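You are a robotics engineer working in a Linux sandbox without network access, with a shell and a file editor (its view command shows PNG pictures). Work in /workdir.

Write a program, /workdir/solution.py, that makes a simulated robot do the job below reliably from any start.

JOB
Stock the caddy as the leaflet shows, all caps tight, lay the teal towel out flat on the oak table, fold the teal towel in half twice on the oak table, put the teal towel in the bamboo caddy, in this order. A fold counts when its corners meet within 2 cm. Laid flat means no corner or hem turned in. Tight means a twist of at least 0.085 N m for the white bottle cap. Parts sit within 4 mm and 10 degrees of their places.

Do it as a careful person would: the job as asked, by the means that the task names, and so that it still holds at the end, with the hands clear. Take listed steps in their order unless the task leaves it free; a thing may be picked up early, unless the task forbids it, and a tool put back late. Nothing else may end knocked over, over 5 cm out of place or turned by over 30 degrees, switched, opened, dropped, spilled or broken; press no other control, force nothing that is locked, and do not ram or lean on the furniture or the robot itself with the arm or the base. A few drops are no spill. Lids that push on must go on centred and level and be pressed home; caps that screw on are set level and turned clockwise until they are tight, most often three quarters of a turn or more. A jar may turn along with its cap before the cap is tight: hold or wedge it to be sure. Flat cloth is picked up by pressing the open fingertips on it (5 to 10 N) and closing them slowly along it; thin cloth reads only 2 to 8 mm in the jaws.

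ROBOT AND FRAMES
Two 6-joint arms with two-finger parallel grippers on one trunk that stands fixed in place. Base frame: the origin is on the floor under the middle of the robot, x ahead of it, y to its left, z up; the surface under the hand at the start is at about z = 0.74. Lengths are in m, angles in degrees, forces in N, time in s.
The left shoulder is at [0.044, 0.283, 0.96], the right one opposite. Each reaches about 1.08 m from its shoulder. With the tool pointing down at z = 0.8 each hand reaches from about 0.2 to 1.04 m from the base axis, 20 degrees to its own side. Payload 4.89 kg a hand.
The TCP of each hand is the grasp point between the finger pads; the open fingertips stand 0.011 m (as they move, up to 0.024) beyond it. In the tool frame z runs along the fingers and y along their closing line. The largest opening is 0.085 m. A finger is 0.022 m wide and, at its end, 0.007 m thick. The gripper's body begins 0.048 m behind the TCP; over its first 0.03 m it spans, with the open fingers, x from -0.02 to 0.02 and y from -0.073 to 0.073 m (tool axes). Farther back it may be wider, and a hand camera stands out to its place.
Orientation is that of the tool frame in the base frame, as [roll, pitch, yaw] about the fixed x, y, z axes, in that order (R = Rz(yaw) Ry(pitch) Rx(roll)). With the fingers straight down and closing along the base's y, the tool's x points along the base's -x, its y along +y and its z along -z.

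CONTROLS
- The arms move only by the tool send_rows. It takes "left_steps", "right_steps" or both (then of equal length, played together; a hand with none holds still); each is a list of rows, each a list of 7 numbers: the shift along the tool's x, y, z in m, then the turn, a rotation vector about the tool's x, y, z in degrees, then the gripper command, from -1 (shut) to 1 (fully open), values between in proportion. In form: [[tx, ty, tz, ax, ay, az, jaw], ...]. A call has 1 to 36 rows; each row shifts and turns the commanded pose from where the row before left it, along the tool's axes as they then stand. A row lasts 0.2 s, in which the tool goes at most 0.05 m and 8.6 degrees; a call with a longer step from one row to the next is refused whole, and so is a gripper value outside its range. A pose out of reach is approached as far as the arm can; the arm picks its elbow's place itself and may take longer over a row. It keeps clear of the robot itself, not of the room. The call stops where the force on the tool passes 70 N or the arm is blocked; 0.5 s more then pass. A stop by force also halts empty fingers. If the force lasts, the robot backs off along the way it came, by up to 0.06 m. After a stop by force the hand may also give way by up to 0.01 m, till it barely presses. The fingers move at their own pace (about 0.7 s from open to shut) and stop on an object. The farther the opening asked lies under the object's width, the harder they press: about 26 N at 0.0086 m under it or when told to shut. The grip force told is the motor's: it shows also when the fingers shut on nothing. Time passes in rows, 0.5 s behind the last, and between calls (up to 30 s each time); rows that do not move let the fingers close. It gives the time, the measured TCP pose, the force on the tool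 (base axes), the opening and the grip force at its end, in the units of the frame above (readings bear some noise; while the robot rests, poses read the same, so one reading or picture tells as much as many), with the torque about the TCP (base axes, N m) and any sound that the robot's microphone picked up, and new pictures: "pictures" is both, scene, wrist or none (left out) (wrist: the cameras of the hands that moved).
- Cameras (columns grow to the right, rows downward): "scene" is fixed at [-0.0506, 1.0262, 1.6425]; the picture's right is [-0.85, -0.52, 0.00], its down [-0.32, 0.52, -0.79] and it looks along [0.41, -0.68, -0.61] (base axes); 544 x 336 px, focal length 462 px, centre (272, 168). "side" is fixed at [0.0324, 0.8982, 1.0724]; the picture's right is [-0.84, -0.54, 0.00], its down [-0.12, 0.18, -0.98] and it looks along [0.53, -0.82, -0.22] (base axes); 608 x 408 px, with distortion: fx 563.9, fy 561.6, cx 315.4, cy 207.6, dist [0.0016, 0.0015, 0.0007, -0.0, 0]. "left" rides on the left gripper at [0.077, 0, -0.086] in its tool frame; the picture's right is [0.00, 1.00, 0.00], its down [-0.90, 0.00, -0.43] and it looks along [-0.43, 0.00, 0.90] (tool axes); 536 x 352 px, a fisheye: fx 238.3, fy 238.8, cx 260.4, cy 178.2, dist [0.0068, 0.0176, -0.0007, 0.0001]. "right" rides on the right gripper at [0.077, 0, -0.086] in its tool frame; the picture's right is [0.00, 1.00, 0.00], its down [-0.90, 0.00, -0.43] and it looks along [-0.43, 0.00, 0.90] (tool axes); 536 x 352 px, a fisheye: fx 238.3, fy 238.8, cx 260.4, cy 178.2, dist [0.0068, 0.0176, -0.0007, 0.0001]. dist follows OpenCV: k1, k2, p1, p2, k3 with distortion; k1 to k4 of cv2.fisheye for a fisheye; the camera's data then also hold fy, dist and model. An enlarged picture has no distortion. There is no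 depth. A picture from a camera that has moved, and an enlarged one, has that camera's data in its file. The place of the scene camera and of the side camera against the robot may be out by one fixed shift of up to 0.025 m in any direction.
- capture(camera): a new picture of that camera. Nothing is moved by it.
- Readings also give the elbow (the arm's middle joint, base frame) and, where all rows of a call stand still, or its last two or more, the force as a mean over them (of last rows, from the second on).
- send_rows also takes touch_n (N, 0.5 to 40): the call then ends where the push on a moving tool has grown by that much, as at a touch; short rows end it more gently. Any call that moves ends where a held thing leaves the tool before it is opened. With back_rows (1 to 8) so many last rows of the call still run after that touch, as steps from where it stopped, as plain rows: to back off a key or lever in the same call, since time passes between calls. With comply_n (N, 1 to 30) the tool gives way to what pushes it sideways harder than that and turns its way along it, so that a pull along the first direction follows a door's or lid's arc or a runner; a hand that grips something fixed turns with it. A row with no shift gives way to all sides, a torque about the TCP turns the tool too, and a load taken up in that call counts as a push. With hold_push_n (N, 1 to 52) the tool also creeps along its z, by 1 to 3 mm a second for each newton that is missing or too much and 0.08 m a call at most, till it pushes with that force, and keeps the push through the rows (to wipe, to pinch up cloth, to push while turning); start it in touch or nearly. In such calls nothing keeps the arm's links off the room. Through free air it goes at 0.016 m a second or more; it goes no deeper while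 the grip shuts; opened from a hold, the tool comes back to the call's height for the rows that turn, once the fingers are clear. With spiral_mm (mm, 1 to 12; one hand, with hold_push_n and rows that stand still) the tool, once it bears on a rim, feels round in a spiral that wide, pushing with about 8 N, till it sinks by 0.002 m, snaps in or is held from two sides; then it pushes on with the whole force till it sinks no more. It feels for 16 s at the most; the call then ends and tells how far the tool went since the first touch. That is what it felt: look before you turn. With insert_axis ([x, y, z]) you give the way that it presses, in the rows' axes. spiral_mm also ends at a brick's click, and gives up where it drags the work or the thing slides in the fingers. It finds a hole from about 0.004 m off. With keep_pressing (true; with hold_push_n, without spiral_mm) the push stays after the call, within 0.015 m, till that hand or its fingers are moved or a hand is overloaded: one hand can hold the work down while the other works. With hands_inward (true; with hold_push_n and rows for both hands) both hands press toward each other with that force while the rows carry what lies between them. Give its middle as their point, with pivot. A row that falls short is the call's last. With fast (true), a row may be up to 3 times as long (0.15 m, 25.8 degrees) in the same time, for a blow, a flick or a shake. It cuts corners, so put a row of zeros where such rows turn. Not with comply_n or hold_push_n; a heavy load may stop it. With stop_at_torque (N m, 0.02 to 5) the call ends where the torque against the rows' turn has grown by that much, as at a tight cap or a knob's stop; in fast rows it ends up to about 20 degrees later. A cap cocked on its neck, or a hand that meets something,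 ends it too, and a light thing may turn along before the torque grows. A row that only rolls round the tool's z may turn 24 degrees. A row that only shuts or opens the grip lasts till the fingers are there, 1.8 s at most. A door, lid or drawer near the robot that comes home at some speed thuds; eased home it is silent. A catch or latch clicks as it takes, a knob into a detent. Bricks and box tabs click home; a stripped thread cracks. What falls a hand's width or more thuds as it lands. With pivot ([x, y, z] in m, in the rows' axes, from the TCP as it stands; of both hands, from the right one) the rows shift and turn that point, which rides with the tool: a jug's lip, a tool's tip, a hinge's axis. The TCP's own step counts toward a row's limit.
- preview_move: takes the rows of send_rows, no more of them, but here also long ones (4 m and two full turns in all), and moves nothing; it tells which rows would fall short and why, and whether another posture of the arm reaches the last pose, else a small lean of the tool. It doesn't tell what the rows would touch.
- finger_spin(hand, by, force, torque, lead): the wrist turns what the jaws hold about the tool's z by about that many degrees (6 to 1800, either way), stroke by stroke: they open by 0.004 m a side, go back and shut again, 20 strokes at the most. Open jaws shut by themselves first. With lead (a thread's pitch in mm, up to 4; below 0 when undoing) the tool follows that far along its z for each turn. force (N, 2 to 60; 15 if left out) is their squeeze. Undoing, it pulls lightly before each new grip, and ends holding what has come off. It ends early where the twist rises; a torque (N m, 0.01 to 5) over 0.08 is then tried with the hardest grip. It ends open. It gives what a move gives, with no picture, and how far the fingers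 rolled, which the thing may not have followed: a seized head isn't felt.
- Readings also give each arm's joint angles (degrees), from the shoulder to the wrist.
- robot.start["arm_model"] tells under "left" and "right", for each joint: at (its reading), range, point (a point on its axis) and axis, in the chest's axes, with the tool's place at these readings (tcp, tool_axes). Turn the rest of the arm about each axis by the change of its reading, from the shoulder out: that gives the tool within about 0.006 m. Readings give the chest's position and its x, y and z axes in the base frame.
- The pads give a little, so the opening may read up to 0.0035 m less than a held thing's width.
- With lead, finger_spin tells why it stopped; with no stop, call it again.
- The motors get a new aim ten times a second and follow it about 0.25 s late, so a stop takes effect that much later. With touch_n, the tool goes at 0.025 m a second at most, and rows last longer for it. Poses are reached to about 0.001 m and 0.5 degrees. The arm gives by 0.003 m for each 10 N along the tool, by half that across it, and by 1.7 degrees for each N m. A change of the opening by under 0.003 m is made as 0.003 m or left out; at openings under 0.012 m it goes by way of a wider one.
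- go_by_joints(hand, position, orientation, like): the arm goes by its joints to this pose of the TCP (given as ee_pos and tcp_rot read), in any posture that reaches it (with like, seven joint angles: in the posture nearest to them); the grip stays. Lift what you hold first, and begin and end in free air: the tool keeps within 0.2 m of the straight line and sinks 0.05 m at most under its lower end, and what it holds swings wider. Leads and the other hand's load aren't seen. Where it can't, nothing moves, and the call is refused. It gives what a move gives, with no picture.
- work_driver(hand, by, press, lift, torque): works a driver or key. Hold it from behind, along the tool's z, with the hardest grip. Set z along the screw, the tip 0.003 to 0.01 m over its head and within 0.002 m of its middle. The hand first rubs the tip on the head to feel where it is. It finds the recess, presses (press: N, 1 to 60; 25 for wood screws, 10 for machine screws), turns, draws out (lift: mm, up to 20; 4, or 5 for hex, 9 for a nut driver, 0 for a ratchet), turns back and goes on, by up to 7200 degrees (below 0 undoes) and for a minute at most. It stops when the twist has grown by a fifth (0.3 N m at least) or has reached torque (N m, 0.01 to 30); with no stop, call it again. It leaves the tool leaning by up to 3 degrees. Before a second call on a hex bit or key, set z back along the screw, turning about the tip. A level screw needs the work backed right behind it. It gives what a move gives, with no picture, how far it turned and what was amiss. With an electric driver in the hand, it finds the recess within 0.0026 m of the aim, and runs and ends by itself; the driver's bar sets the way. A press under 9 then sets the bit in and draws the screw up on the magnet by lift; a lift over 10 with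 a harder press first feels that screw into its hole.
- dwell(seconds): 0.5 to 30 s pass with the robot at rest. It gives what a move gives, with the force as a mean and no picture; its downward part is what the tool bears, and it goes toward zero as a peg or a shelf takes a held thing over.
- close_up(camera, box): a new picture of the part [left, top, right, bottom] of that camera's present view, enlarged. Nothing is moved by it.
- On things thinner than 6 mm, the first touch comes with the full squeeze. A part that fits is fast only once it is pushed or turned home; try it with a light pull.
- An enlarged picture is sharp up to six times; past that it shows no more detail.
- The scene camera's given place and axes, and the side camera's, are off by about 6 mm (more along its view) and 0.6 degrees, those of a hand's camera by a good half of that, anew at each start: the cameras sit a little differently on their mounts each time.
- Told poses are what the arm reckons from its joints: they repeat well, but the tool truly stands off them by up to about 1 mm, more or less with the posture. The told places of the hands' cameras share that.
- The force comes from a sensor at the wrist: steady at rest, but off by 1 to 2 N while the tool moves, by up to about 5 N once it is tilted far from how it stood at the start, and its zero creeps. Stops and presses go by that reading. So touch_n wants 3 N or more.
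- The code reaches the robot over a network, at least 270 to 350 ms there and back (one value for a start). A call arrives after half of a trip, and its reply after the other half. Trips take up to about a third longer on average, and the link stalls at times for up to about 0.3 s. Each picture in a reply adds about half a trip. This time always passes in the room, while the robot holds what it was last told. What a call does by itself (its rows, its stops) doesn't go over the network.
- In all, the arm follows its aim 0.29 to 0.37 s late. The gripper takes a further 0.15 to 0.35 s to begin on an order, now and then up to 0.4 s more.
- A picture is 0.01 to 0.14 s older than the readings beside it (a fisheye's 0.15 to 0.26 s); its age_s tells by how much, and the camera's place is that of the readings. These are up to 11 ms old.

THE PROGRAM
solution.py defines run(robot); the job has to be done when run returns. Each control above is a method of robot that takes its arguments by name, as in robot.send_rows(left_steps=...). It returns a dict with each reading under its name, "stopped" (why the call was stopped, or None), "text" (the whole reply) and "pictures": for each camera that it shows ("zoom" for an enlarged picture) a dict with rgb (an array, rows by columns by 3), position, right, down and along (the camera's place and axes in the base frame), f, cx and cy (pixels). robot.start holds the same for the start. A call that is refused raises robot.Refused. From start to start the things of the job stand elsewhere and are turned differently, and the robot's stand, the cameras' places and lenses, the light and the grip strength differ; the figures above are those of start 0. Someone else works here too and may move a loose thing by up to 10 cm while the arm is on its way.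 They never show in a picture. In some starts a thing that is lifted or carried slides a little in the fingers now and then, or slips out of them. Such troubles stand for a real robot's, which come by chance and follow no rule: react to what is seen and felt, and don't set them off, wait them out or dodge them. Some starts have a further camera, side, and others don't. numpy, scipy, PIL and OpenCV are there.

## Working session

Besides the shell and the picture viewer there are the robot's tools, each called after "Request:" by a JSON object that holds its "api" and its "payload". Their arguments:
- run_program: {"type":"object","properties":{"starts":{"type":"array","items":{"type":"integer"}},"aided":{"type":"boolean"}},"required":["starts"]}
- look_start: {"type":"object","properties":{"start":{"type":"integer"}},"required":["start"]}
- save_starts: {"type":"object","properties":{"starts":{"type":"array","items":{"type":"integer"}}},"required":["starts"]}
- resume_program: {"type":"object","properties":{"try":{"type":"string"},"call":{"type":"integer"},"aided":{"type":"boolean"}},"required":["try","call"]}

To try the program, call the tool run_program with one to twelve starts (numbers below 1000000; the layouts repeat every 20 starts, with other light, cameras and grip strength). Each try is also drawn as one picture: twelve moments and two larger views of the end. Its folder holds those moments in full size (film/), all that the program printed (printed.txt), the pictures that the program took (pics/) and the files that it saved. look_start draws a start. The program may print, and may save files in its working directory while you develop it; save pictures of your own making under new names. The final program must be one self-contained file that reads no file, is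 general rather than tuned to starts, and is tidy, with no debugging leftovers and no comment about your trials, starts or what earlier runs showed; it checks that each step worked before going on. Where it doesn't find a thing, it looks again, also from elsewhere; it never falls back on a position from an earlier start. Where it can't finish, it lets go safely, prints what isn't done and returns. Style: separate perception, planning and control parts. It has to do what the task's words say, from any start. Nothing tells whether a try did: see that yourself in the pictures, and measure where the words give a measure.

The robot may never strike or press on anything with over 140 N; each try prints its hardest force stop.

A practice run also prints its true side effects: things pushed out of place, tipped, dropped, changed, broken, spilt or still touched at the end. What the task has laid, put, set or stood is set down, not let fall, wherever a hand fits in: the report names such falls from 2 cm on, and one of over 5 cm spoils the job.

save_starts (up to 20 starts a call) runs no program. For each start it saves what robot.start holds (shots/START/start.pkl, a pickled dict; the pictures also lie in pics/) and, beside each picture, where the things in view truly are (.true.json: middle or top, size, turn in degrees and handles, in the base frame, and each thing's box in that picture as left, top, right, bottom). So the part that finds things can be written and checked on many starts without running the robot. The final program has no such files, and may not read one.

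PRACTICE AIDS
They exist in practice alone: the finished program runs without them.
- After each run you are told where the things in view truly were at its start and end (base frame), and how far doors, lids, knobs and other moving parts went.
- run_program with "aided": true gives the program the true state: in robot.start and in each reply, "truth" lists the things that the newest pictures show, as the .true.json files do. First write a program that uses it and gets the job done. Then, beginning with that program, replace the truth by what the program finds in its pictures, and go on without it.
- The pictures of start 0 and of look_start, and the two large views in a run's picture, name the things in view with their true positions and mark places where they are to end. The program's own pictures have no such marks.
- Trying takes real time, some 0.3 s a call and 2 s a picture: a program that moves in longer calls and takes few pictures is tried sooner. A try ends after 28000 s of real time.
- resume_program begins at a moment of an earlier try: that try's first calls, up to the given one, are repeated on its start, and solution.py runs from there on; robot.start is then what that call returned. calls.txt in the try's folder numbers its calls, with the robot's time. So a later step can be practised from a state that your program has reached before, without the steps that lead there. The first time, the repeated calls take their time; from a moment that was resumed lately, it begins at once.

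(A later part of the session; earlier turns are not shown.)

```bash
cd /workdir && cat src/d_table.py src/e_towel.py src/f_plan.py src/g_towel.py
```

```text
# ======================================================================================
# Perception: the free table
# ======================================================================================

def towel_coloured(view, rgb):
    green, blue = np.moveaxis(view.tint(rgb), -1, 0)
    return (green > 0.14) & (blue < 0.04 + 0.05 * green) & (blue > -0.3) & (rgb.max(-1) > 20)


def largest_region(mask):
    labels, count = ndimage.label(mask)
    return labels == 1 + np.argmax(np.bincount(labels.ravel(), minlength=2)[1:]) if count else mask


class TableMap:
    """Where the table top is, and where other things stand on it. Wood and the towel count as free."""

    def __init__(self, views, ignore):
        self.grid = grid = Grid((0.05, -0.95), (1.15, 0.90), 0.005)
        points = at_height(grid.xy, TABLE_Z)
        bare, soft, count = np.zeros((3,) + grid.shape)
        for view in views:
            rgb, seen = view.sample(points), view.sees(points)
            tint = view.tint(rgb)
            depth = tint @ OAK_TINT / (OAK_TINT @ OAK_TINT)
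            wood = seen & (depth > 0.55) & (depth < 1.4) & (np.abs(cross2(tint, unit(OAK_TINT))) < 0.08)
            if wood.any():
                bare += wood & (rgb[..., 1] > 0.45 * np.median(rgb[wood, 1]))
            soft += seen & towel_coloured(view, rgb)
            count += seen
        free = (bare > 0.34 * count) | ndimage.binary_dilation(soft > 0.5 * count, iterations=2)
        for part, foot in ignore:
            free |= dist(grid.xy, foot[:2]) < part.radius + 0.3 * part.height + 0.01
        free = largest_region(ndimage.binary_opening(ndimage.median_filter(free, 3), iterations=2))
        hull = cv2.convexHull(np.argwhere(free)[:, ::-1].astype(np.int32))
        top = cv2.fillConvexPoly(np.zeros(grid.shape, np.uint8), hull, 1) > 0
        self.edge_gap = ndimage.distance_transform_edt(top) * grid.cell - 0.012
        behind = grid.xy[..., 0] > grid.xy[top, 0].mean()
        taken = ndimage.binary_opening((top | behind) & ~free, iterations=2)
        self.thing_gap = ndimage.distance_transform_edt(~taken) * grid.cell
        # Heights are unknown: a thing is taken to rise as steeply as a standing leaflet.
        inside = ndimage.distance_transform_edt(taken, sampling=(1, 3)) * grid.cell
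        self.heights = TABLE_Z + taken * np.minimum(0.015 + 2.8 * inside, 0.27)
# ======================================================================================
# Perception: the towel
# ======================================================================================

@dataclass
class Corner:
    """A bend of the towel's outline, where two lines along it meet."""
    index: int
    point: np.ndarray
    doubt: float   # 0 for a sharp right angle between straight hems; about 1 and more for a mere bulge


def fitted_line(points):
    middle = points.mean(0)
    direction = np.linalg.svd(points - middle, full_matrices=False)[2][0]
    return middle, direction * np.sign(direction @ (points[-1] - points[0]))


def crossing(line, other):
    return line[0] + line[1] * cross2(other[0] - line[0], other[1]) / (cross2(line[1], other[1]) + 1e-9)


class Outline:
    """The towel's outline from above, anticlockwise.

    `whole` tells whether all of it was in view; `roughness` is high where hems or ridges show well inside it.
    """
    spacing = 0.002

    def __init__(self, view, middle, half, z):
        grid = Grid.around(middle, half, 0.001)
        cells = at_height(grid.xy, z)
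        seen = view.sees(cells)
        rgb = view.sample(cells)
        mask = largest_region(ndimage.binary_opening(seen & towel_coloured(view, rgb), iterations=2))
        if mask.sum() < 500:
            raise Setback("the towel is not in view")
        self.whole = not np.any(mask & ~ndimage.binary_erosion(seen, iterations=4))
        contours, _ = cv2.findContours(mask.T.astype(np.uint8), cv2.RETR_EXTERNAL, cv2.CHAIN_APPROX_NONE)
        loop = ndimage.gaussian_filter1d(grid.low + contours[0][::-1, 0] * grid.cell, 1.5, axis=0, mode="wrap")
        along = vec(0, np.cumsum(dist(loop[1:], loop[:-1])))
        steps = np.arange(0, along[-1], self.spacing)
        self.points = np.stack([np.interp(steps, along, axis) for axis in loop.T], -1)
        self.middle = grid.xy[mask].mean(0)
        depth = ndimage.distance_transform_edt(ndimage.binary_fill_holes(mask)) * grid.cell
        inner = depth >= min(0.025, depth.max() / 2)
        shade = np.log(rgb[..., 1:].mean(-1) + 5)
        lines = np.abs(ndimage.gaussian_filter(shade, 1.5) - ndimage.gaussian_filter(shade, 4))
        self.inner, self.roughness = grid.xy[inner][::50], np.percentile(lines[inner], 97)
        self.area = cross2(self.points, np.roll(self.points, -1, 0)).sum() / 2
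        self.corners = self._corners()

    def stretch(self, index, start, end):
        """The points between these distances along the outline from a given one, in that order."""
        count = int(abs(end - start) / self.spacing) + 1
        return self.points[np.rint(index + np.linspace(start, end, count) / self.spacing).astype(int) % len(self.points)]

    def turning(self, near, far):
        """At each point, the angle by which the outline turns between stretches before and behind it."""
        near, far = round(near / self.spacing), round(far / self.spacing)
        before = np.roll(self.points, near, 0) - np.roll(self.points, far, 0)
        behind = np.roll(self.points, -far, 0) - np.roll(self.points, -near, 0)
        return wrap(bearing(behind) - bearing(before))

    def _corners(self):
        bend, close, wide = self.turning(0, 0.024), self.turning(0.004, 0.016), self.turning(0.006, 0.036)
        corners = []
        for index in np.flatnonzero((bend > 35) & (bend >= ndimage.maximum_filter1d(bend, 21, mode="wrap"))):
            point = crossing(*(fitted_line(self.stretch(index, 0.006 * way, 0.030 * way)) for way in (-1, 1)))
            blunt = dist(point, self.points[index])
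            doubt = (abs(close[index] - 88) + abs(wide[index] - 90)) / 60 + ramp(blunt, 0.004, 0.012) / 2
            corners.append(Corner(index, point if blunt < 0.006 else self.points[index], doubt))
        return corners

    def flat_corners(self):
        """The four corners if the towel lies flat, with nothing turned in; else None."""
        corners = sorted(sorted(self.corners, key=lambda c: c.doubt)[:4], key=lambda c: c.index)
        points = np.array([corner.point for corner in corners])
        if len(corners) < 4 or max(corner.doubt for corner in corners) > 0.5 or self.area < 0.94 * TOWEL_SIDE ** 2:
            return None
        return points if dist(points, np.roll(points, 1, 0)).min() > 0.95 * TOWEL_SIDE else None

    def box(self, toward):
        """The corners of a folded towel, where lines along its four sides meet, anticlockwise.

        The side from the first to the second corner faces most nearly the given way.
        """
        angle = cv2.minAreaRect(self.points.astype(np.float32) * 1000)[2]
        lines = []
        for normal in heading(bearing(toward) + wrap(angle - bearing(toward), 90) + np.arange(-90, 270, 90)):
            out, along = self.points @ normal, self.points @ left_of(normal)
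            share = (along - along.min()) / np.ptp(along)
            lines.append(fitted_line(self.points[(out > out.mean()) & (np.abs(share - 0.5) < 0.35)]))
        return np.array([crossing(lines[k], lines[(k + 1) % 4]) for k in range(4)])


@dataclass(frozen=True)
class Fold:
    """What the towel's outline is like when a fold has come out right."""
    name: str
    thickness: float
    width: tuple     # least and most
    length: tuple

    def fits(self, outline, box):
        sides = dist(box, np.roll(box, -1, 0))
        limits = np.array([self.width, self.length] * 2)
        filled = outline.area / (sides[::2].mean() * sides[1::2].mean())
        return (outline.whole and outline.roughness < 0.032 and 0.95 < filled < 1.06
                and np.all((limits[:, 0] < sides) & (sides < limits[:, 1])))


STRIP = Fold("first fold", 0.01, (0.135, 0.160), (0.280, 0.315))
SQUARE = Fold("second fold", 0.02, (0.135, 0.170), (0.128, 0.168))
STOWED = Fold("folded towel in the tray", 0.03, (0.135, 0.170), (0.125, 0.168))


def corner_near(view, expected, outward, z):
    """The corner of the cloth that sticks out farthest this way, near where one is expected."""
    corners = [corner.point for corner in Outline(view, expected, 0.07, z).corners
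               if dist(corner.point, expected) < 0.05]
    if not corners:
        raise Setback("a corner of the towel is not where it should be")
    return max(corners, key=lambda point: point @ outward)


def rough_towel_place(views):
    """Where most of the towel's colour shows on the table."""
    grid = Grid((0.15, -0.85), (1.0, 0.7), 0.005)
    cells = at_height(grid.xy, TABLE_Z + 0.01)
    votes = sum(view.sees(cells) * (towel_coloured(view, view.sample(cells)) - 0.5) for view in views)
    region = largest_region(ndimage.binary_opening(votes > 0, iterations=2))
    return grid.xy[region].mean(0) if region.sum() * grid.cell ** 2 > 0.006 else None
# ======================================================================================
# Planning: the parts
# ======================================================================================

SHOULDERS = {"left": np.array([0.06, 0.42]), "right": np.array([0.06, -0.42])}
TRAVEL_Z = TABLE_Z + 0.17   # the empty hand clears everything on and in the caddy


@dataclass
class Scene:
    """What is known of the table. `feet` holds the parts that are not in the hand."""
    caddy: Caddy
    table: TableMap = None
    towel: np.ndarray = None
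    feet: dict = field(default_factory=dict)

    def others(self, *parts):
        return [(part, foot) for part, foot in self.feet.items() if part not in parts]

    def in_caddy(self, part):
        return part in self.feet and self.caddy.gap(self.feet[part][:2]) == 0

    def clearance(self, points, skip=()):
        """The least gap between the points and the things, all but the parts in `skip`."""
        xy, z = points[..., :2], points[..., 2]
        grid = self.table.grid
        over_clutter = (z - grid.read(self.table.heights, xy)) / 3
        gaps = [np.hypot(self.caddy.gap(xy), np.maximum(z - CADDY_TOP_Z, 0)),
                np.maximum(grid.read(self.table.thing_gap, xy), over_clutter)]
        for part, foot in self.others(*skip):
            aside = dist(xy, foot[:2]) - part.radius
            gaps.append(np.hypot(np.maximum(aside, 0), np.maximum(z - foot[2] - part.height, 0)))
        return np.min(gaps)


def hand_points(opening):
    """Points on the outside of the fingers, the gripper's body and the camera, in the tool's frame."""
    half, tip = opening / 2, tip_length(opening)
    knuckle = max(0.062, half + 0.031)
    sections = [(0.011, half + 0.008, tip), (0.011, half + 0.012, tip - 0.02), (0.013, half + 0.018, tip - 0.04),
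                (0.02, knuckle, -0.048), (0.02, knuckle, -0.078), (0.02, 0.03, -0.05), (0.04, 0.04, -0.09),
                (0.05, 0.05, -0.2)]
    points = [(sx * x, sy * y, z) for x, y, z in sections for sx in (-1, 0, 1) for sy in (-1, 1)]
    points += [(x, y, -0.068) for x in (0.05, 0.075, 0.10) for y in (-0.025, 0, 0.025)]
    return np.array(points)


def approach_opening(part):
    return min(part.grip_width + 0.024, 0.084)


def grasp_pose(part, foot, yaw, pitch):
    """The tool's pose whose pads meet the part where an upright hand's would."""
    axes = downward(yaw, pitch)
    pad = tip_length(part.grip_width) - 0.008
    lift = part.grip_height - pad + 0.008 * np.sin(np.radians(pitch))
    return foot + vec(0, 0, lift) - pad * axes[:, 2], axes


def grasp_options(scene, part, foot, pitch):
    """Yaws at which to take the part with this pitch, the roomiest and handiest first."""
    points = hand_points(approach_opening(part))
    handy = bearing(foot[:2] - SHOULDERS["left"]) if pitch else 0.0
    options = []
    for yaw in np.arange(-120, 121, 7.5):
        position, axes = grasp_pose(part, foot, yaw, pitch)
        room = scene.clearance(position + points @ axes.T, skip=(part,))
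        if room > 0.002 and abs(wrap(yaw - handy)) <= (60 if pitch else 120):
            options.append((min(room, 0.022) - 0.006 * abs(wrap(yaw - handy)) / 90, yaw))
    return [yaw for _, yaw in sorted(options, reverse=True)]


def placing_yaw(scene, hold, foot, skip=()):
    """The yaw at which the hand has the most room to set the held part down there and let go."""
    points = hand_points(hold.part.grip_width + 0.014)

    def merit(yaw):
        position, axes = hold.pose_for(foot, yaw)
        return min(scene.clearance(position + points @ axes.T, skip), 0.022) - 0.002 * abs(yaw) / 90

    yaws = wrap(scene.caddy.yaw + np.arange(0, 360, 90.0))
    return max(yaws[np.abs(yaws) < 125], key=merit)


def carrying_height(scene, hold, start, start_yaw, goal, goal_yaw):
    """The least height of its foot at which the held part and the hand pass over everything on their way."""
    hand = hand_points(hold.part.grip_width)
    rim = at_height(hold.part.radius * heading(np.arange(0, 360, 30)), 0)
    points = []
    for share in np.linspace(0, 1, 30):
        foot = at_height(start + share * (goal - start), 0)
        position, axes = hold.pose_for(foot, start_yaw + share * (goal_yaw - start_yaw))
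        points += [position + hand @ axes.T, foot + rim]
    for height in np.arange(max(start[2], goal[2]) + 0.015, TABLE_Z + 0.135, 0.005):
        if scene.clearance(np.vstack(points) + vec(0, 0, height)) >= 0.0145:
            return height
    return TABLE_Z + 0.135


def spare_place(scene, part, near):
    """A free place on the table, well within the left hand's reach, to set the part down for a new grip."""
    grid = scene.table.grid
    room = np.min([scene.table.thing_gap, scene.table.edge_gap, scene.caddy.gap(grid.xy)]
                  + [dist(grid.xy, foot[:2]) - other.radius for other, foot in scene.others(part)], axis=0)
    reach = dist(grid.xy, SHOULDERS["left"])
    merit = np.minimum(room - part.radius, 0.05) - 0.05 * dist(grid.xy, near[:2])
    merit[(reach < 0.33) | (reach > 0.7) | (grid.xy[..., 1] < -0.12)] = -1
    return at_height(grid.xy.reshape(-1, 2)[merit.argmax()], TABLE_Z)




def jamming_path(caddy, position, axes, lean):
    """Poses that tip the gripped bottle toward the tray, over the rim of its foot, which slides back a little."""
    toward = -caddy.axes[0]
    rim = vec(position[:2] + BOTTLE.radius * toward, CADDY_FLOOR_Z)
    return [(rim + tip @ (position - rim) - vec(0.0022 * toward, 0), tip @ axes)
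            for tip in (leaned(toward, lean / 2), leaned(toward, lean))]
# ======================================================================================
# Planning: the towel
# ======================================================================================

SIDES = {"left": 1, "right": -1}
HEM_INSET, SIDE_INSET = 0.020, 0.022   # of a pinch from a corner's two hems
HEM_SPAN = TOWEL_SIDE - 2 * SIDE_INSET

# Ways of the fingertips that hold a hem: (distance along the way, height over the table). The sheet is
# tilted before it is lowered, so that its free hem trails behind instead of tucking under.
TRAIL = [(-0.05, 0.285), (-0.02, 0.268), (0.03, 0.258), (0.08, 0.235)]   # from where the free hem comes to lie
LAY_OUT = TRAIL + [(0.14, 0.185), (0.21, 0.11), (0.26, 0.05), (0.285, 0.014)]

# The first fold: the towel is lifted by its middle line and laid down doubled, the crease leading.
LAY_DOUBLED = [(-0.15, 0.15), (-0.13, 0.135), (-0.09, 0.12), (-0.05, 0.095), (-0.015, 0.055), (0.005, 0.025), (0.045, 0.02)]
# The second fold's outer layer falls short of its inner one. Jaws turned a little skew the first fold to share that out.
CREASE_TWIST = 20
END_INSET = 0.025            # of the second fold's pinch from the strip's end
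LANDING = (0.049, 0.003)     # where that pinch is let go: short of the other end, and toward the open side
# The second fold's arc: (share of the way, height of the fingertips, lean of the tool).
ARC_UP = [(0.06, 0.025, 0), (0.18, 0.055, 5), (0.38, 0.10, 20)]
ARC_DOWN = [(0.58, 0.115, 35), (0.8, 0.08, 50), (1.0, 0.03, 50)]
# The folded towel's way into the tray, with the second crease leading and the loose corners trailing:
# (distance still to go, height over the tray's floor, backward lean of the tool).
INTO_TRAY = [(0.085, 0.14, 0), (0.085, 0.095, 0), (0.05, 0.072, 5), (0.02, 0.055, 10), (0.005, 0.04, 10), (0, 0.022, 0)]


@dataclass
class Pinch:
    point: np.ndarray
    yaw: float
    opening: float = 0.04
    push: float = 6.0
    lean: float = 0.0   # along the closing line

    @property
    def axes(self):
        return leaned(heading(self.yaw + 90), self.lean) @ downward(self.yaw)


@dataclass
class Hem:
    """A stretch of the outline between two corners that looks like one of the towel's hems."""
    points: tuple    # where to pinch it: at its start and at its end, going anticlockwise
    normals: tuple   # outward, at those places
    doubt: float

    @property
    def outward(self):
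        return left_of(unit(self.points[0] - self.points[1]))


def fingertips_at(xy, height, axes):
    """The tool's pose whose shut fingertips stand at this place and height over the table."""
    return vec(xy, TABLE_Z + height) - tip_length(0) * axes[:, 2], axes


def reach_margin(hand, position, axes):
    """About how far the arm is from being stretched out in this pose."""
    wrist = position - 0.242 * axes[:, 2]
    outward = np.sqrt(max(dist(wrist[:2], SHOULDERS[hand]) ** 2 - 0.134 ** 2, 0)) - 0.1
    return 0.817 - np.hypot(outward, wrist[2] - 0.96)


def work_spot(scene):
    """The middle of the flat towel: clear of everything, and as near the robot and its middle as may be."""
    table, grid = scene.table, scene.table.grid
    side = round(TOWEL_SIDE / grid.cell) + 1
    things = ndimage.minimum_filter(np.minimum(table.thing_gap, scene.caddy.gap(grid.xy)), side)
    edge = ndimage.minimum_filter(table.edge_gap, side)
    x, y = np.moveaxis(grid.xy, -1, 0)
    merit = np.minimum(things, 0.09) + 2 * np.minimum(edge, 0.03) - 0.4 * np.abs(x - 0.50) - 0.2 * np.abs(y + 0.1)
    merit[(y > 0) | (x < 0.49)] = -np.inf
    return grid.xy.reshape(-1, 2)[merit.argmax()]


def corner_pinch(outline, corner, way):
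    """Where to pinch a corner across the hem that leaves it this way round, and that hem's outward normal."""
    along = fitted_line(outline.stretch(corner.index, 0.006 * way, 0.05 * way))[1]
    outward = -way * left_of(along)
    return corner.point + SIDE_INSET * along - HEM_INSET * outward, outward


def find_hems(outline):
    bend, hems = np.abs(outline.turning(0, 0.02)), []
    for start, end in itertools.permutations(outline.corners, 2):
        steps = (end.index - start.index) % len(bend)
        length = steps * outline.spacing
        if dist(start.point, end.point) > 0.14 and length < 0.45:
            kink = max(0, bend[(start.index + np.arange(12, steps - 11)) % len(bend)].max() - 20) / 60
            better, worse = sorted((start.doubt, end.doubt))
            doubt = (max(0, 0.275 - length) / 0.1 + max(0, length - 0.31) / 0.05 + kink
                     + min(better, 1.2) + 0.7 * min(worse, 1.2))
            hems.append(Hem(*zip(corner_pinch(outline, start, 1), corner_pinch(outline, end, -1)), doubt))
    return hems


def has_room(scene, hand, pose, opening, reach):
    """Whether the hand is clear of things in this pose, with this much reach to spare when it rises from there."""
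    position, axes = pose
    return (reach_margin(hand, position + vec(0, 0, 0.1), axes) > reach
            and scene.clearance(position + hand_points(opening) @ axes.T) > 0.008)


def can_pinch(scene, hand, pinch):
    return (scene.table.grid.read(scene.table.edge_gap, pinch.point) > 0
            and has_room(scene, hand, fingertips_at(pinch.point, 0.0, pinch.axes), pinch.opening, reach=0.01))


def hem_pinches(hem, way):
    """Both hands' pinches for laying the towel with this hem ahead (way 1) or nearest (way -1).

    The hands are turned so that their cameras face away from one another.
    """
    swing = wrap(bearing(vec(way, 0)) - bearing(hem.outward))
    pinches = {}
    for hand, side in SIDES.items():
        end = int(side * way > 0)
        yaw = -90 * side - swing + np.clip(wrap(bearing(hem.normals[end]) - bearing(hem.outward)), -45, 45)
        pinches[hand] = Pinch(hem.points[end], np.clip(yaw, -160, 155))
    return pinches, swing


def spreading_options(scene, outline, tried):
    """Hems that both hands can take, as (cost, pinches, way); places pinched in vain cost more."""
    options = []
    for hem, way in itertools.product(find_hems(outline), (-1, 1)):
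        pinches, swing = hem_pinches(hem, way)
        if abs(swing) < 105 and all(can_pinch(scene, hand, pinch) for hand, pinch in pinches.items()):
            repeats = sum(dist(point, place) < 0.04 for point in hem.points for place in tried)
            options.append((hem.doubt + 0.4 * abs(swing) / 90 + 0.3 * repeats, pinches, way))
    return sorted(options, key=lambda option: option[0])


def pulling_options(scene, outline, direction, tried):
    """Corners by which the right hand can pull the towel this way, the foremost first."""
    options = []
    for corner, way in itertools.product(outline.corners, (-1, 1)):
        point, outward = corner_pinch(outline, corner, way)
        pinch = Pinch(point, wrap(bearing(outward) - 90 - 45, 180) + 45)
        if can_pinch(scene, "right", pinch):
            repeats = sum(dist(point, place) < 0.02 for place in tried)
            lead = (corner.point - outline.middle) @ direction
            options.append((min(corner.doubt, 1.2) - 12 * lead + 0.3 * abs(outward @ direction) + 0.7 * repeats, pinch))
    return [pinch for _, pinch in sorted(options, key=lambda option: option[0])]


def hem_poses(middle, height, span, yaw=0.0):
    """Both hands' poses that hold a hem level about this middle; they lean outward where they must to reach."""
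    for lean in range(0, 41, 5):
        poses = {hand: fingertips_at(middle + side * span / 2 * heading(yaw + 90), height,
                                     leaned(vec(-1, 0), lean) @ downward(yaw - 90 * side))
                 for hand, side in SIDES.items()}
        if all(reach_margin(hand, *pose) > 0.03 for hand, pose in poses.items()):
            break
    return poses


def hem_path(origin, way, stations, span):
    poses = [hem_poses(origin + vec(way * along, 0), height, span) for along, height in stations]
    return {hand: [pose[hand] for pose in poses] for hand in SIDES}


def crease_pinches(corners):
    """Both hands' pinches at the middles of the flat towel's left and right hems."""
    left, right = (corners[half].mean(0) for half in np.argsort(-corners[:, 1]).reshape(2, 2))
    along = unit(left - right)
    return {hand: Pinch(middle - side * SIDE_INSET * along, bearing(along) - 90 - 90 * side + CREASE_TWIST, 0.042, 8)
            for (hand, side), middle in zip(SIDES.items(), (left, right))}


def doubling_path(scene, spot, span):
    """Both hands' ways that lay the doubled towel down.

    They lean ahead as far as reach and room allow, which keeps the upper layer from sliding out over the lower.
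    """
    for lean in range(45, -21, -5):
        path = {hand: [fingertips_at(spot + vec(along, side * span / 2), height,
                                     leaned(vec(1, 0), lean) @ downward(-90 * side)) for along, height in LAY_DOUBLED]
                for hand, side in SIDES.items()}
        if all(has_room(scene, hand, poses[-1], 0.03, reach=0.035) for hand, poses in path.items()):
            break
    return path


def arc_path(start, end, stations):
    way = unit(end - start)
    return [fingertips_at(start + share * (end - start), height, leaned(way, lean) @ downward(bearing(way) - 90))
            for share, height, lean in stations]


def fold_way(box):
    """The direction in which the second fold goes."""
    return unit(box[0] + box[1] - box[2] - box[3])


def end_pinch(box, push):
    """How to take the strip's right end. The outer finger dips onto the table, so that it sweeps both layers in."""
    way = fold_way(box)
    return Pinch(box[2:].mean(0) + END_INSET * way, bearing(way) - 90, 0.054, push, lean=-6)


def landing(end, way):
    return end - LANDING[0] * way + LANDING[1] * left_of(way)


def bundle_pinch(box, push):
    """How to take the twice folded towel: toward its second crease, closing along that fold's way."""
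    way = fold_way(box)
    return Pinch(box[2:].mean(0) + 0.054 * way + 0.015 * left_of(way), bearing(way) - 90, 0.07, push)


def tray_path(caddy):
    """Poses that lay the hanging bundle down in the tray, its open side away from the pockets."""
    end, back = caddy.place(TRAY[0] + vec(-0.015, -0.021)), caddy.axes[1]
    return [fingertips_at(end + to_go * back, CADDY_FLOOR_Z - TABLE_Z + height, leaned(back, lean) @ downward(caddy.yaw))
            for to_go, height, lean in INTO_TRAY]


def rescue_pinch(scene, outline):
    """Where to take a towel that lies in or on the caddy: on level ground, in its middle, clear of the parts."""
    caddy = scene.caddy
    in_tray = np.abs((outline.inner - caddy.place(TRAY[0])) @ caddy.axes.T).max(1) < TRAY[1][0] - 0.04
    level = outline.inner[in_tray | (caddy.gap(outline.inner) > 0.04)]
    axes = downward(wrap(caddy.yaw, 180))
    for point in level[np.argsort(dist(level, outline.middle))]:
        if scene.clearance(fingertips_at(point, 0.04, axes)[0] + hand_points(0.05) @ axes.T) > 0.006:
            return Pinch(point, yaw_of(axes), 0.05, 14)
    raise Setback("the towel cannot be pinched where it lies")
```

```bash
cd /workdir && cat src/h_ctrl.py src/i_stock.py
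```

```text
# ======================================================================================
# Control
# ======================================================================================

class Rig:
    """The two arms, their grippers and their cameras."""

    def __init__(self, robot):
        self.robot, self.state = robot, dict(robot.start)
        self.aims = {hand: 0.0 if self.squeeze(hand) > 5 else self.width(hand) for hand in SHOULDERS}
        self.mounts = {}
        self.stopped = None

    def position(self, hand):
        return np.array(self.state[hand + "_ee_pos"])

    def axes(self, hand):
        return Rotation.from_euler("xyz", self.state[hand + "_tcp_rot"], degrees=True).as_matrix()

    def width(self, hand):
        return self.state[hand + "_grip_width"]

    def squeeze(self, hand):
        return self.state[hand + "_gripper_force"]

    def look(self, hand):
        reply = self.robot.capture(camera=hand)
        self.state.update(reply)
        picture = reply["pictures"][hand]
        mount = self.mounts.setdefault(hand, Mount(picture, self.position(hand)))
        return View(picture, self.position(hand), self.axes(hand), self.width(hand), mount)

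    def _jaw(self, opening):
        return float(np.clip(opening / 0.0425 - 1, -1, 1))

    def _rows(self, paths, step, spin):
        """Rows through each hand's poses, in step with one another; and the poses where they end.

        A pose is (position, axes), with None for what stays. The yaw never passes 180 degrees, where the wrist ends.
        """
        poses = {hand: (self.position(hand), self.axes(hand)) for hand in paths}
        rows = {hand: [] for hand in paths}
        for goals in zip(*paths.values()):
            legs, count = {}, 1
            for hand, (position, axes) in zip(paths, goals):
                start, start_axes = poses[hand]
                position, axes = start if position is None else position, start_axes if axes is None else axes
                swing = yaw_of(axes) - yaw_of(start_axes)
                tilt = Rotation.from_matrix(start_axes.T @ turn((0, 0, 1), -swing) @ axes).as_rotvec(degrees=True)
                legs[hand] = (start, start_axes, position - start, swing, tilt)
                count = max(count, dist(position, start) / step, (abs(swing) + np.linalg.norm(tilt)) / spin)
            count = int(np.ceil(count))
            for hand, (start, start_axes, shift, swing, tilt) in legs.items():
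                before = start_axes
                for share in np.arange(1, count + 1) / count:
                    after = turn((0, 0, 1), swing * share) @ start_axes @ turn(tilt, share)
                    rotation = Rotation.from_matrix(before.T @ after).as_rotvec(degrees=True)
                    rows[hand].append(vec(shift / count @ before, rotation, self._jaw(self.aims[hand])).tolist())
                    before = after
                poses[hand] = (start + shift, before)
        return rows, poses

    def _send(self, rows, **options):
        for first in range(0, max(map(len, rows.values())), 36):
            reply = self.robot.send_rows(**{hand + "_steps": steps[first:first + 36] for hand, steps in rows.items()},
                                         pictures="none", **options)
            self.state.update(reply)
            self.stopped = reply["stopped"]
            if self.stopped:
                break

    def try_move(self, paths, opening=None, step=0.045, spin=8.0, settle=0, **options):
        """Moves the hands through their poses; tells whether they arrived."""
        if opening is not None:
            self.aims.update(dict.fromkeys(paths, opening))
        rows, ends = self._rows(paths, step, spin)
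        for hand in rows:
            rows[hand] += [[0.0] * 6 + [self._jaw(self.aims[hand])]] * settle
        self._send(rows, **options)
        if not self.stopped and 0.004 < self._miss(ends) < 0.02:
            # An arm that was pressing on something ends short by as much as it had given.
            self._send(self._rows({hand: [end] for hand, end in ends.items()}, step, spin)[0], **options)
        return not self.stopped and self._miss(ends) < 0.008

    def _miss(self, poses):
        """How far the hands stand from these poses; a turn counts as the shift it gives a point 0.08 m away."""
        return max(max(dist(self.position(hand), position),
                       0.08 * Rotation.from_matrix(self.axes(hand).T @ axes).magnitude())
                   for hand, (position, axes) in poses.items())

    def move(self, paths, **options):
        if not self.try_move(paths, **options):
            raise Setback(self.stopped or "a pose was out of reach")

    def reaches(self, paths):
        rows, _ = self._rows(paths, step=0.2, spin=45)
        reply = self.robot.preview_move(**{hand + "_steps": steps for hand, steps in rows.items()})
        return "fall short" not in reply["text"]

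    def grip(self, hands, opening, stages=1, **options):
        self.aims.update(dict.fromkeys(hands, opening))
        self._send({hand: [[0.0] * 6 + [self._jaw(width)]
                           for width in np.linspace(self.width(hand), opening, stages + 1)[1:]]
                    for hand in hands}, **options)

    def press(self, hands, force, rows=3, **options):
        """Pushes along the tools with this force."""
        self._send({hand: [[0.0] * 6 + [self._jaw(self.aims[hand])]] * rows for hand in hands},
                   hold_push_n=force, **options)

    def roll(self, hand, degrees, spin, **options):
        """Turns the tool about its own axis, clockwise from behind; gives how far it went."""
        count, before = int(np.ceil(abs(degrees) / spin)), yaw_of(self.axes(hand))
        self._send({hand: [[0, 0, 0, 0, 0, float(degrees / count), self._jaw(self.aims[hand])]] * count}, **options)
        return before - yaw_of(self.axes(hand))

    def raised(self, hand, z):
        """The hand's pose at this height, if that is higher than it stands."""
        return at_height(self.position(hand), max(z, self.position(hand)[2])), None

    def travel(self, goals, **options):
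        """Brings empty hands to their poses over the top of everything."""
        if options.get("opening") is not None and any(self.position(hand)[2] < TRAVEL_Z - 0.02 for hand in goals):
            self.move({hand: [self.raised(hand, TRAVEL_Z)] for hand in goals})
        self.move({hand: [self.raised(hand, TRAVEL_Z), (at_height(position, max(position[2], TRAVEL_Z)), axes),
                          (position, None)] for hand, (position, axes) in goals.items()}, **options)


# ======================================================================================
# The job: looking round
# ======================================================================================

PARKED = {"left": (vec(0.45, 0.42, 1.08), downward()), "right": (vec(0.45, -0.45, 1.08), downward())}
SURVEY_Z = TABLE_Z + 0.34
SURVEY_STOPS = [((0.62, 0.10), (0.62, -0.45)), ((0.62, 0.42), (0.62, -0.22)),
                ((0.38, 0.42), (0.40, -0.22)), ((0.38, 0.10), (0.40, -0.45))]
FURTHER_STOPS = [((0.50, 0.58), (0.50, -0.30)), ((0.72, 0.28), (0.45, -0.45)),
                 ((0.50, 0.25), (0.50, -0.55)), ((0.50, -0.10), (0.50, -0.55))]
SEARCH_GRID = Grid((0.16, -0.40), (0.95, 0.72), 0.002)


def persist(step, tries, recover):
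    """Runs the step until it works, recovering after each setback."""
    for left in reversed(range(tries)):
        try:
            return step()
        except Setback as setback:
            print("setback:", setback)
            if not left:
                raise
            recover()


def tour(rig, stops, hands=("left",)):
    """Views from over the table."""
    views = []
    for stop in stops:
        goals = {hand: (vec(xy, SURVEY_Z), downward()) for hand, xy in zip(("left", "right"), stop)}
        rig.travel(goals, opening=0.085)
        views += [rig.look(hand) for hand in hands]
    return views


def calibrate(rig, hand, views, caddy, over, yaws):
    """Fits the camera's mount and the caddy to these views and to close ones from several sides."""
    for yaw in yaws:
        rig.travel({hand: (over, downward(yaw))}, opening=0.085, settle=1)
        views = views + [rig.look(hand)]
    return fit_caddy(views, caddy, calibrate=True, windows=(0.008, 0.006, 0.004, 0.003, 0.002))


def find_caddy(rig, views, standing=()):
    for stops in (None, FURTHER_STOPS):
        views = views + tour(rig, stops) if stops else views
        rough = search_caddy(views, Grid((0.15, -0.35), (0.95, 0.70), 0.003))
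        caddy, share = fit_caddy(views, rough, standing, windows=(0.012, 0.008, 0.005))
        if share > 0.3:
            return caddy
    raise Setback("the caddy was not found")


def refit_caddy(scene, view, held=()):
    """Measures where the caddy stands now; gives how far that is from where it was thought to be."""
    standing = scene.others() + list(held)
    caddy, share = fit_caddy([view], scene.caddy, standing, windows=(0.005, 0.003, 0.002))
    if share < 0.45:
        rough = search_caddy([view], Grid.around(scene.caddy.middle, 0.3, 0.003))
        caddy, share = max((caddy, share), fit_caddy([view], rough, standing), key=lambda fit: fit[1])
    shift = dist(caddy.pocket(BRUSH), scene.caddy.pocket(BRUSH)) + dist(caddy.middle, scene.caddy.middle)
    if share < (0.45 if shift > 0.004 else 0.22):
        raise Setback("the caddy is not in view")
    if shift > 0.004:
        for part in filter(scene.in_caddy, scene.feet):
            local = scene.caddy.axes @ (scene.feet[part][:2] - scene.caddy.middle)
            scene.feet[part] = vec(caddy.place(local), scene.feet[part][2])
    scene.caddy = caddy
    return shift


def best_place(scene, views, part, grid, good):
    """The foot of the best match for the part on the table, if it is good or stands well out from the next."""
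    allowed = scene.caddy.gap(grid.xy) > part.radius - 0.004
    for other, foot in scene.others(part):
        allowed &= dist(grid.xy, foot[:2]) > other.radius + part.radius - 0.004
    (mark, foot), (next_mark, _), *_ = search_part(views, part, grid, allowed, scene.others(part)) + [(0, None)] * 2
    return foot if mark > np.clip(next_mark + 0.2, 0.48, good) else None


def find_part(rig, scene, part, views):
    """Finds the part in these views, or else from other places."""
    for stops, good in ((None, 0.68), (FURTHER_STOPS, 0.62)):
        views = views + tour(rig, stops) if stops else views
        foot = best_place(scene, views, part, SEARCH_GRID, good)
        if foot is not None:
            scene.feet[part] = foot
            return
    raise Setback(f"the {part.name} was not found")


def find_towel(rig, views=()):
    for stops in (None, SURVEY_STOPS, FURTHER_STOPS):
        views = tour(rig, stops, ("left", "right")) if stops else views
        place = rough_towel_place(views) if views else None
        if place is not None:
            return place
    raise Setback("the towel was not found")


def survey(rig):
    """Calibrates the hands' cameras on the caddy, and finds the parts, the towel and the free table."""
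    views = tour(rig, SURVEY_STOPS, ("left", "right"))
    left, right = views[::2], views[1::2]
    caddy = find_caddy(rig, left)
    rig.travel({"left": PARKED["left"]})
    over_tray = caddy.place(TRAY[0]) + 0.06 * unit(SHOULDERS["right"] - caddy.middle)
    _, right_share = calibrate(rig, "right", right, caddy, vec(over_tray, TRAVEL_Z + 0.03), (0, 90))
    rig.travel({"right": PARKED["right"]})
    caddy, share = calibrate(rig, "left", left, caddy, vec(caddy.place((0.09, 0)), TRAVEL_Z + 0.01), (-90, 0, 90))
    if min(share, right_share) < 0.45:
        raise Setback("the caddy's edges did not fit")
    scene = Scene(caddy, towel=find_towel(rig, right))
    for part in (BOTTLE, JAR, BRUSH) + CLOSURES:
        find_part(rig, scene, part, left)
    scene.table = TableMap(views, scene.others())
    return scene


# ======================================================================================
# The job: stocking the caddy, with the left hand
# ======================================================================================

class Stocker:
    hand = "left"

    def __init__(self, rig, scene):
        self.rig, self.scene = rig, scene
        self.hold = None

    def go(self, *poses, **options):
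        self.rig.move({self.hand: list(poses)}, **options)

    def feel(self, position, force, **options):
        """Moves gently; tells whether the hand got there without a touch."""
        return self.rig.try_move({self.hand: [(position, None)]}, touch_n=force, **options)

    @property
    def held_foot(self):
        return self.rig.position(self.hand) + self.rig.axes(self.hand) @ self.hold.foot

    # ---- keeping track of things that may have been moved

    def refit_caddy(self, view):
        return refit_caddy(self.scene, view, [(self.hold.part, self.held_foot)] if self.hold else [])

    def refit_part(self, view, part, least):
        """Measures where the part stands now; gives how far that is from where it was thought to be."""
        before, standing = self.scene.feet[part], self.scene.others(part)
        foot = fit_part([view], part, before, 0.005, standing)
        mark = likeness(view, part, foot, standing) or 0
        if mark < 0.5:
            elsewhere = best_place(self.scene, [view], part, Grid.around(before, 0.14, 0.002), 0.6)
            if elsewhere is not None:
                foot = elsewhere
            elif mark < least:
                find_part(self.rig, self.scene, part, tour(self.rig, SURVEY_STOPS))
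                return np.inf
        self.scene.feet[part] = foot
        return dist(foot, before)

    # ---- taking, carrying and setting down

    def choose_grasp(self, part):
        foot = self.scene.feet[part]
        for pitch in (0, 15, 25, 35):
            for yaw in grasp_options(self.scene, part, foot, pitch)[:3]:
                position, axes = grasp_pose(part, foot, yaw, pitch)
                if self.rig.reaches({self.hand: [self.rig.raised(self.hand, TRAVEL_Z),
                                                 (at_height(position, TRAVEL_Z + 0.02), axes),
                                                 (position - vec(0, 0, 0.004), None)]}):
                    return yaw, pitch
        raise Setback(f"there is no way to take the {part.name}")

    def approach(self, part):
        """Brings the open fingers right over the part, wherever it stands by then."""
        for _ in range(5):
            yaw, pitch = self.choose_grasp(part)
            position, axes = grasp_pose(part, self.scene.feet[part], yaw, pitch)
            self.rig.travel({self.hand: (at_height(position, TRAVEL_Z + 0.01), axes)}, opening=approach_opening(part))
            if self.refit_part(self.rig.look(self.hand), part, 0.36) > 0.006:
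                continue
            position, _ = grasp_pose(part, self.scene.feet[part], yaw, pitch)
            low = self.scene.feet[part][2] + part.height + 0.036
            self.go((at_height(position, low), axes), step=0.025, settle=1)
            if self.refit_part(self.rig.look(self.hand), part, 0.26) < 0.006:
                return yaw, pitch
        raise Setback(f"the {part.name} did not stay in its place")

    def grasp(self, part):
        rig = self.rig
        yaw, pitch = self.approach(part)
        foot = self.scene.feet[part]
        if not self.feel(grasp_pose(part, foot, yaw, pitch)[0], 5):
            raise Setback(f"the fingers met something on the way to the {part.name}")
        rig.grip([self.hand], 0.0)
        if abs(rig.width(self.hand) - part.grip_width) > 0.005:
            raise Setback(f"the fingers did not close on the {part.name}")
        view = rig.look(self.hand)
        self.hold = Hold(part, (foot - view.tool_pos) @ view.tool_rot * (1, 0, 1), pitch)
        self.hold_width = rig.width(self.hand)
        del self.scene.feet[part]

    def take(self, part):
        """Takes the part with the hand upright; one that stands too near for that is first moved outward."""
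        self.grasp(part)
        if self.hold.pitch:
            self.set_aside()
            self.grasp(part)

    def carry(self, goal, yaw):
        """Brings the held part over the goal, no higher than it must go, and looks at its seat in the jaws."""
        start, start_yaw = self.held_foot, yaw_of(self.rig.axes(self.hand))
        height = carrying_height(self.scene, self.hold, start, start_yaw, goal, yaw)
        self.go(self.hold.pose_for(at_height(start, height), start_yaw), step=0.025)
        self.go(self.hold.pose_for(at_height(goal, height), yaw), step=0.03, settle=1)
        return self.check_hold()

    def check_hold(self):
        view = self.rig.look(self.hand)
        if self.rig.width(self.hand) < self.hold_width - 0.006:
            raise Setback(f"the {self.hold.part.name} left the fingers")
        self.hold.foot += slide_in_jaws(view, self.hold.part, self.held_foot) * -view.tool_rot[2]
        return view

    def let_go(self, rise=True):
        """Opens the fingers a little and draws them straight up."""
        part, foot = self.hold.part, self.held_foot
        self.rig.grip([self.hand], part.grip_width + 0.014)
        self.hold = None
        self.scene.feet[part] = foot
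        if rise:
            self.go(self.rig.raised(self.hand, max(TRAVEL_Z, foot[2] + part.height + 0.05)), step=0.03)

    def set_aside(self):
        part = self.hold.part
        spot = spare_place(self.scene, part, self.held_foot)
        yaw = placing_yaw(self.scene, self.hold, spot)
        self.carry(spot, yaw)
        self.feel(self.hold.pose_for(spot, yaw)[0], 5)
        self.let_go()
        self.scene.feet[part][2] = TABLE_Z

    def recover(self):
        """Frees the hand, setting down what it holds, and finds again what it lost."""
        rig = self.rig
        if self.hold and rig.width(self.hand) > self.hold_width - 0.006:
            self.set_aside()
        elif rig.aims[self.hand] == 0:
            rig.grip([self.hand], min(rig.width(self.hand) + 0.02, 0.085))
        self.hold = None
        self.go(rig.raised(self.hand, TRAVEL_Z + 0.02))
        for part in BODIES + CLOSURES:
            if part not in self.scene.feet:
                find_part(rig, self.scene, part, tour(rig, SURVEY_STOPS))

    # ---- the bodies

    def carry_to_pocket(self):
        for _ in range(3):
            goal = vec(self.scene.caddy.pocket(self.hold.part), CADDY_FLOOR_Z)
            yaw = placing_yaw(self.scene, self.hold, goal)
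            if self.refit_caddy(self.carry(goal, yaw)) < 0.006:
                return vec(self.scene.caddy.pocket(self.hold.part), CADDY_FLOOR_Z), yaw
        raise Setback("the caddy did not stay in its place")

    def stand(self, body):
        """Stands the body in its pocket."""
        if self.scene.in_caddy(body):
            return
        self.take(body)
        goal, yaw = self.carry_to_pocket()
        self.go(self.hold.pose_for(at_height(goal, self.held_foot[2]), yaw), step=0.02, settle=1)
        floor = self.hold.pose_for(goal, yaw)[0]
        if not self.feel(floor, 4) and self.held_foot[2] > CADDY_TOP_Z - 0.008:
            self.rig.press([self.hand], 8, spiral_mm=4)
            if self.held_foot[2] < CADDY_TOP_Z - 0.003:
                self.feel(at_height(self.rig.position(self.hand), floor[2]), 8)
        if self.held_foot[2] > CADDY_FLOOR_Z + 0.012:
            raise Setback(f"the {body.name} did not go into its pocket")
        self.let_go()
        self.scene.feet[body] = goal
        view = self.rig.look(self.hand)
        foot = fit_part([view], body, goal, 0.004, self.scene.others(body))
        if (likeness(view, body, foot, self.scene.others(body)) or 0) < 0.3:
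            del self.scene.feet[body]
            raise Setback(f"the {body.name} is not in its pocket")
        self.scene.feet[body] = foot

    # ---- the closures

    def carry_to_body(self):
        """Brings the held closure over its body, measured from where the closure does not hide it."""
        closure = self.hold.part
        body, seat = SEATS[closure]
        for _ in range(3):
            foot = self.scene.feet[body]
            yaw = placing_yaw(self.scene, self.hold, foot + vec(0, 0, seat), skip=(body,))
            view = self.carry(foot + vec(0.045 * heading(yaw), body.height + 0.01), yaw)
            if self.refit_caddy(view) < 0.006:
                standing = self.scene.others(body) + [(closure, self.held_foot)]
                foot = self.scene.feet[body] = fit_part([view], body, self.scene.feet[body], 0.003, standing)
                height = max(self.held_foot[2], foot[2] + body.height + 0.01)
                self.go(self.hold.pose_for(at_height(foot, height), yaw), step=0.02, settle=1)
                return foot + vec(0, 0, seat), yaw
        raise Setback("the caddy did not stay in its place")

    def press_top(self, closure, force):
        """Presses on the closure with the shut fingertips; gives how far its top stands over where it belongs."""
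        body, seat = SEATS[closure]
        home = self.scene.feet[body] + vec(0, 0, seat + closure.height + tip_length(0))
        self.rig.grip([self.hand], 0.0)
        self.go((home + vec(0, 0, 0.022), downward(yaw_of(self.rig.axes(self.hand)))), step=0.025)
        self.feel(home - vec(0, 0, 0.006), 4)
        self.rig.press([self.hand], force)
        proud = self.rig.position(self.hand)[2] - home[2]
        self.go(self.rig.raised(self.hand, TRAVEL_Z + 0.01), step=0.03)
        return proud

    def set_on(self, closure):
        self.take(closure)
        seat, yaw = self.carry_to_body()
        self.feel(self.hold.pose_for(seat, yaw)[0], 4)
        self.rig.press([self.hand], 8)
        if self.held_foot[2] > seat[2] + 0.005:
            self.rig.press([self.hand], 8, spiral_mm=3)
        if self.held_foot[2] > seat[2] + 0.005:
            raise Setback(f"the {closure.name} did not go onto its body")
        self.rig.press([self.hand], 15)
        self.let_go()
        self.scene.feet[closure] = seat

    def push_on(self, closure):
        """Sets the closure on its body and presses it home."""
        if not self.scene.in_caddy(closure):
            self.set_on(closure)
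        proud = self.press_top(closure, 28)
        if proud > 0.003:
            proud = self.press_top(closure, 40)
        if abs(proud) > 0.003:
            del self.scene.feet[closure]
            raise Setback(f"the {closure.name} is not home")

    # ---- the screw cap

    def regrip_cap(self, yaw, z):
        """Opens the fingers round the cap, turns them back and closes them over the pocket's middle."""
        position = at_height(self.scene.caddy.pocket(BOTTLE), z)
        self.rig.grip([self.hand], CAP.grip_width + 0.014)
        self.go((position + vec(0, 0, 0.007), downward(yaw)), step=0.01, spin=8.5)
        self.go((position, None), settle=1)
        self.rig.grip([self.hand], 0.0)
        if abs(self.rig.width(self.hand) - CAP.grip_width) > 0.004:
            raise Setback("the fingers did not close on the cap")

    def start_cap(self):
        """Sets the cap level on the neck and turns it into the thread."""
        self.take(CAP)
        seat, yaw = self.carry_to_body()
        self.feel(self.hold.pose_for(seat + vec(0, 0, 0.006), yaw)[0], 4)
        self.rig.press([self.hand], 8)
        if self.held_foot[2] > seat[2] + 0.009:
            self.rig.press([self.hand], 8, spiral_mm=3)
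        if self.held_foot[2] > seat[2] + 0.009:
            raise Setback("the cap did not go onto the neck")
        self.rig.roll(self.hand, yaw + 125, 8, hold_push_n=8, stop_at_torque=0.06)
        self.let_go(rise=False)
        self.scene.feet[CAP] = seat

    def twist_cap(self, grip_z, lean):
        """One hard twist; tells whether the cap withstood it, with the fingertips clear of the bottle's shoulder.

        The bottle is kept from turning along by a hard push, or else by leaning it till it jams in its pocket.
        """
        rig, caddy = self.rig, self.scene.caddy
        self.regrip_cap(wrap(caddy.yaw + 85, 180) + 25, grip_z)
        upright, push = rig.position(self.hand), 8 if lean else min(0.7 * rig.squeeze(self.hand), 24)
        if lean:
            self.go(*jamming_path(caddy, upright, rig.axes(self.hand), lean), step=0.004, spin=3, settle=2)
        start = rig.position(self.hand)
        rig.press([self.hand], push, rows=2)
        rig.roll(self.hand, 40, 2, hold_push_n=push, stop_at_torque=CAP_TWIST)
        tight = "torque" in (rig.stopped or "") and rig.position(self.hand)[2] > start[2] - 0.006
        if lean:
            rig.try_move({self.hand: [(upright, downward(yaw_of(rig.axes(self.hand))))]}, step=0.004, spin=3)
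            rig.press([self.hand], 5, rows=2)
        return tight

    def tighten_cap(self):
        """Runs the cap down stroke by stroke, then twists it tight."""
        grip_z = self.scene.feet[CAP][2] + CAP.grip_height + 0.002
        for stroke in range(4):
            self.regrip_cap(110, grip_z + 0.002 * (stroke == 0))
            self.rig.roll(self.hand, 230, 8, hold_push_n=8, stop_at_torque=0.06)
            if self.rig.stopped:
                break
        if not any(self.twist_cap(grip_z, lean) for lean in (0, 15, 15, 16, 17)):
            raise Setback("the cap did not get tight")

    def screw_on(self):
        if self.scene.in_caddy(CAP):
            self.rig.travel({self.hand: (self.scene.feet[CAP] + vec(0, 0, 0.04), downward())}, opening=0.04)
        else:
            self.start_cap()
        self.tighten_cap()
        self.rig.grip([self.hand], CAP.grip_width + 0.014)
        self.go(self.rig.raised(self.hand, TRAVEL_Z), step=0.03)
        if abs(self.press_top(CAP, 5)) > 0.002:
            raise Setback("the cap is not right down")

    def stock(self):
        for body in BODIES:
            persist(lambda: self.stand(body), 4, self.recover)
        for closure in (COVER, LID):
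            persist(lambda: self.push_on(closure), 4, self.recover)
        persist(self.screw_on, 3, self.recover)
```

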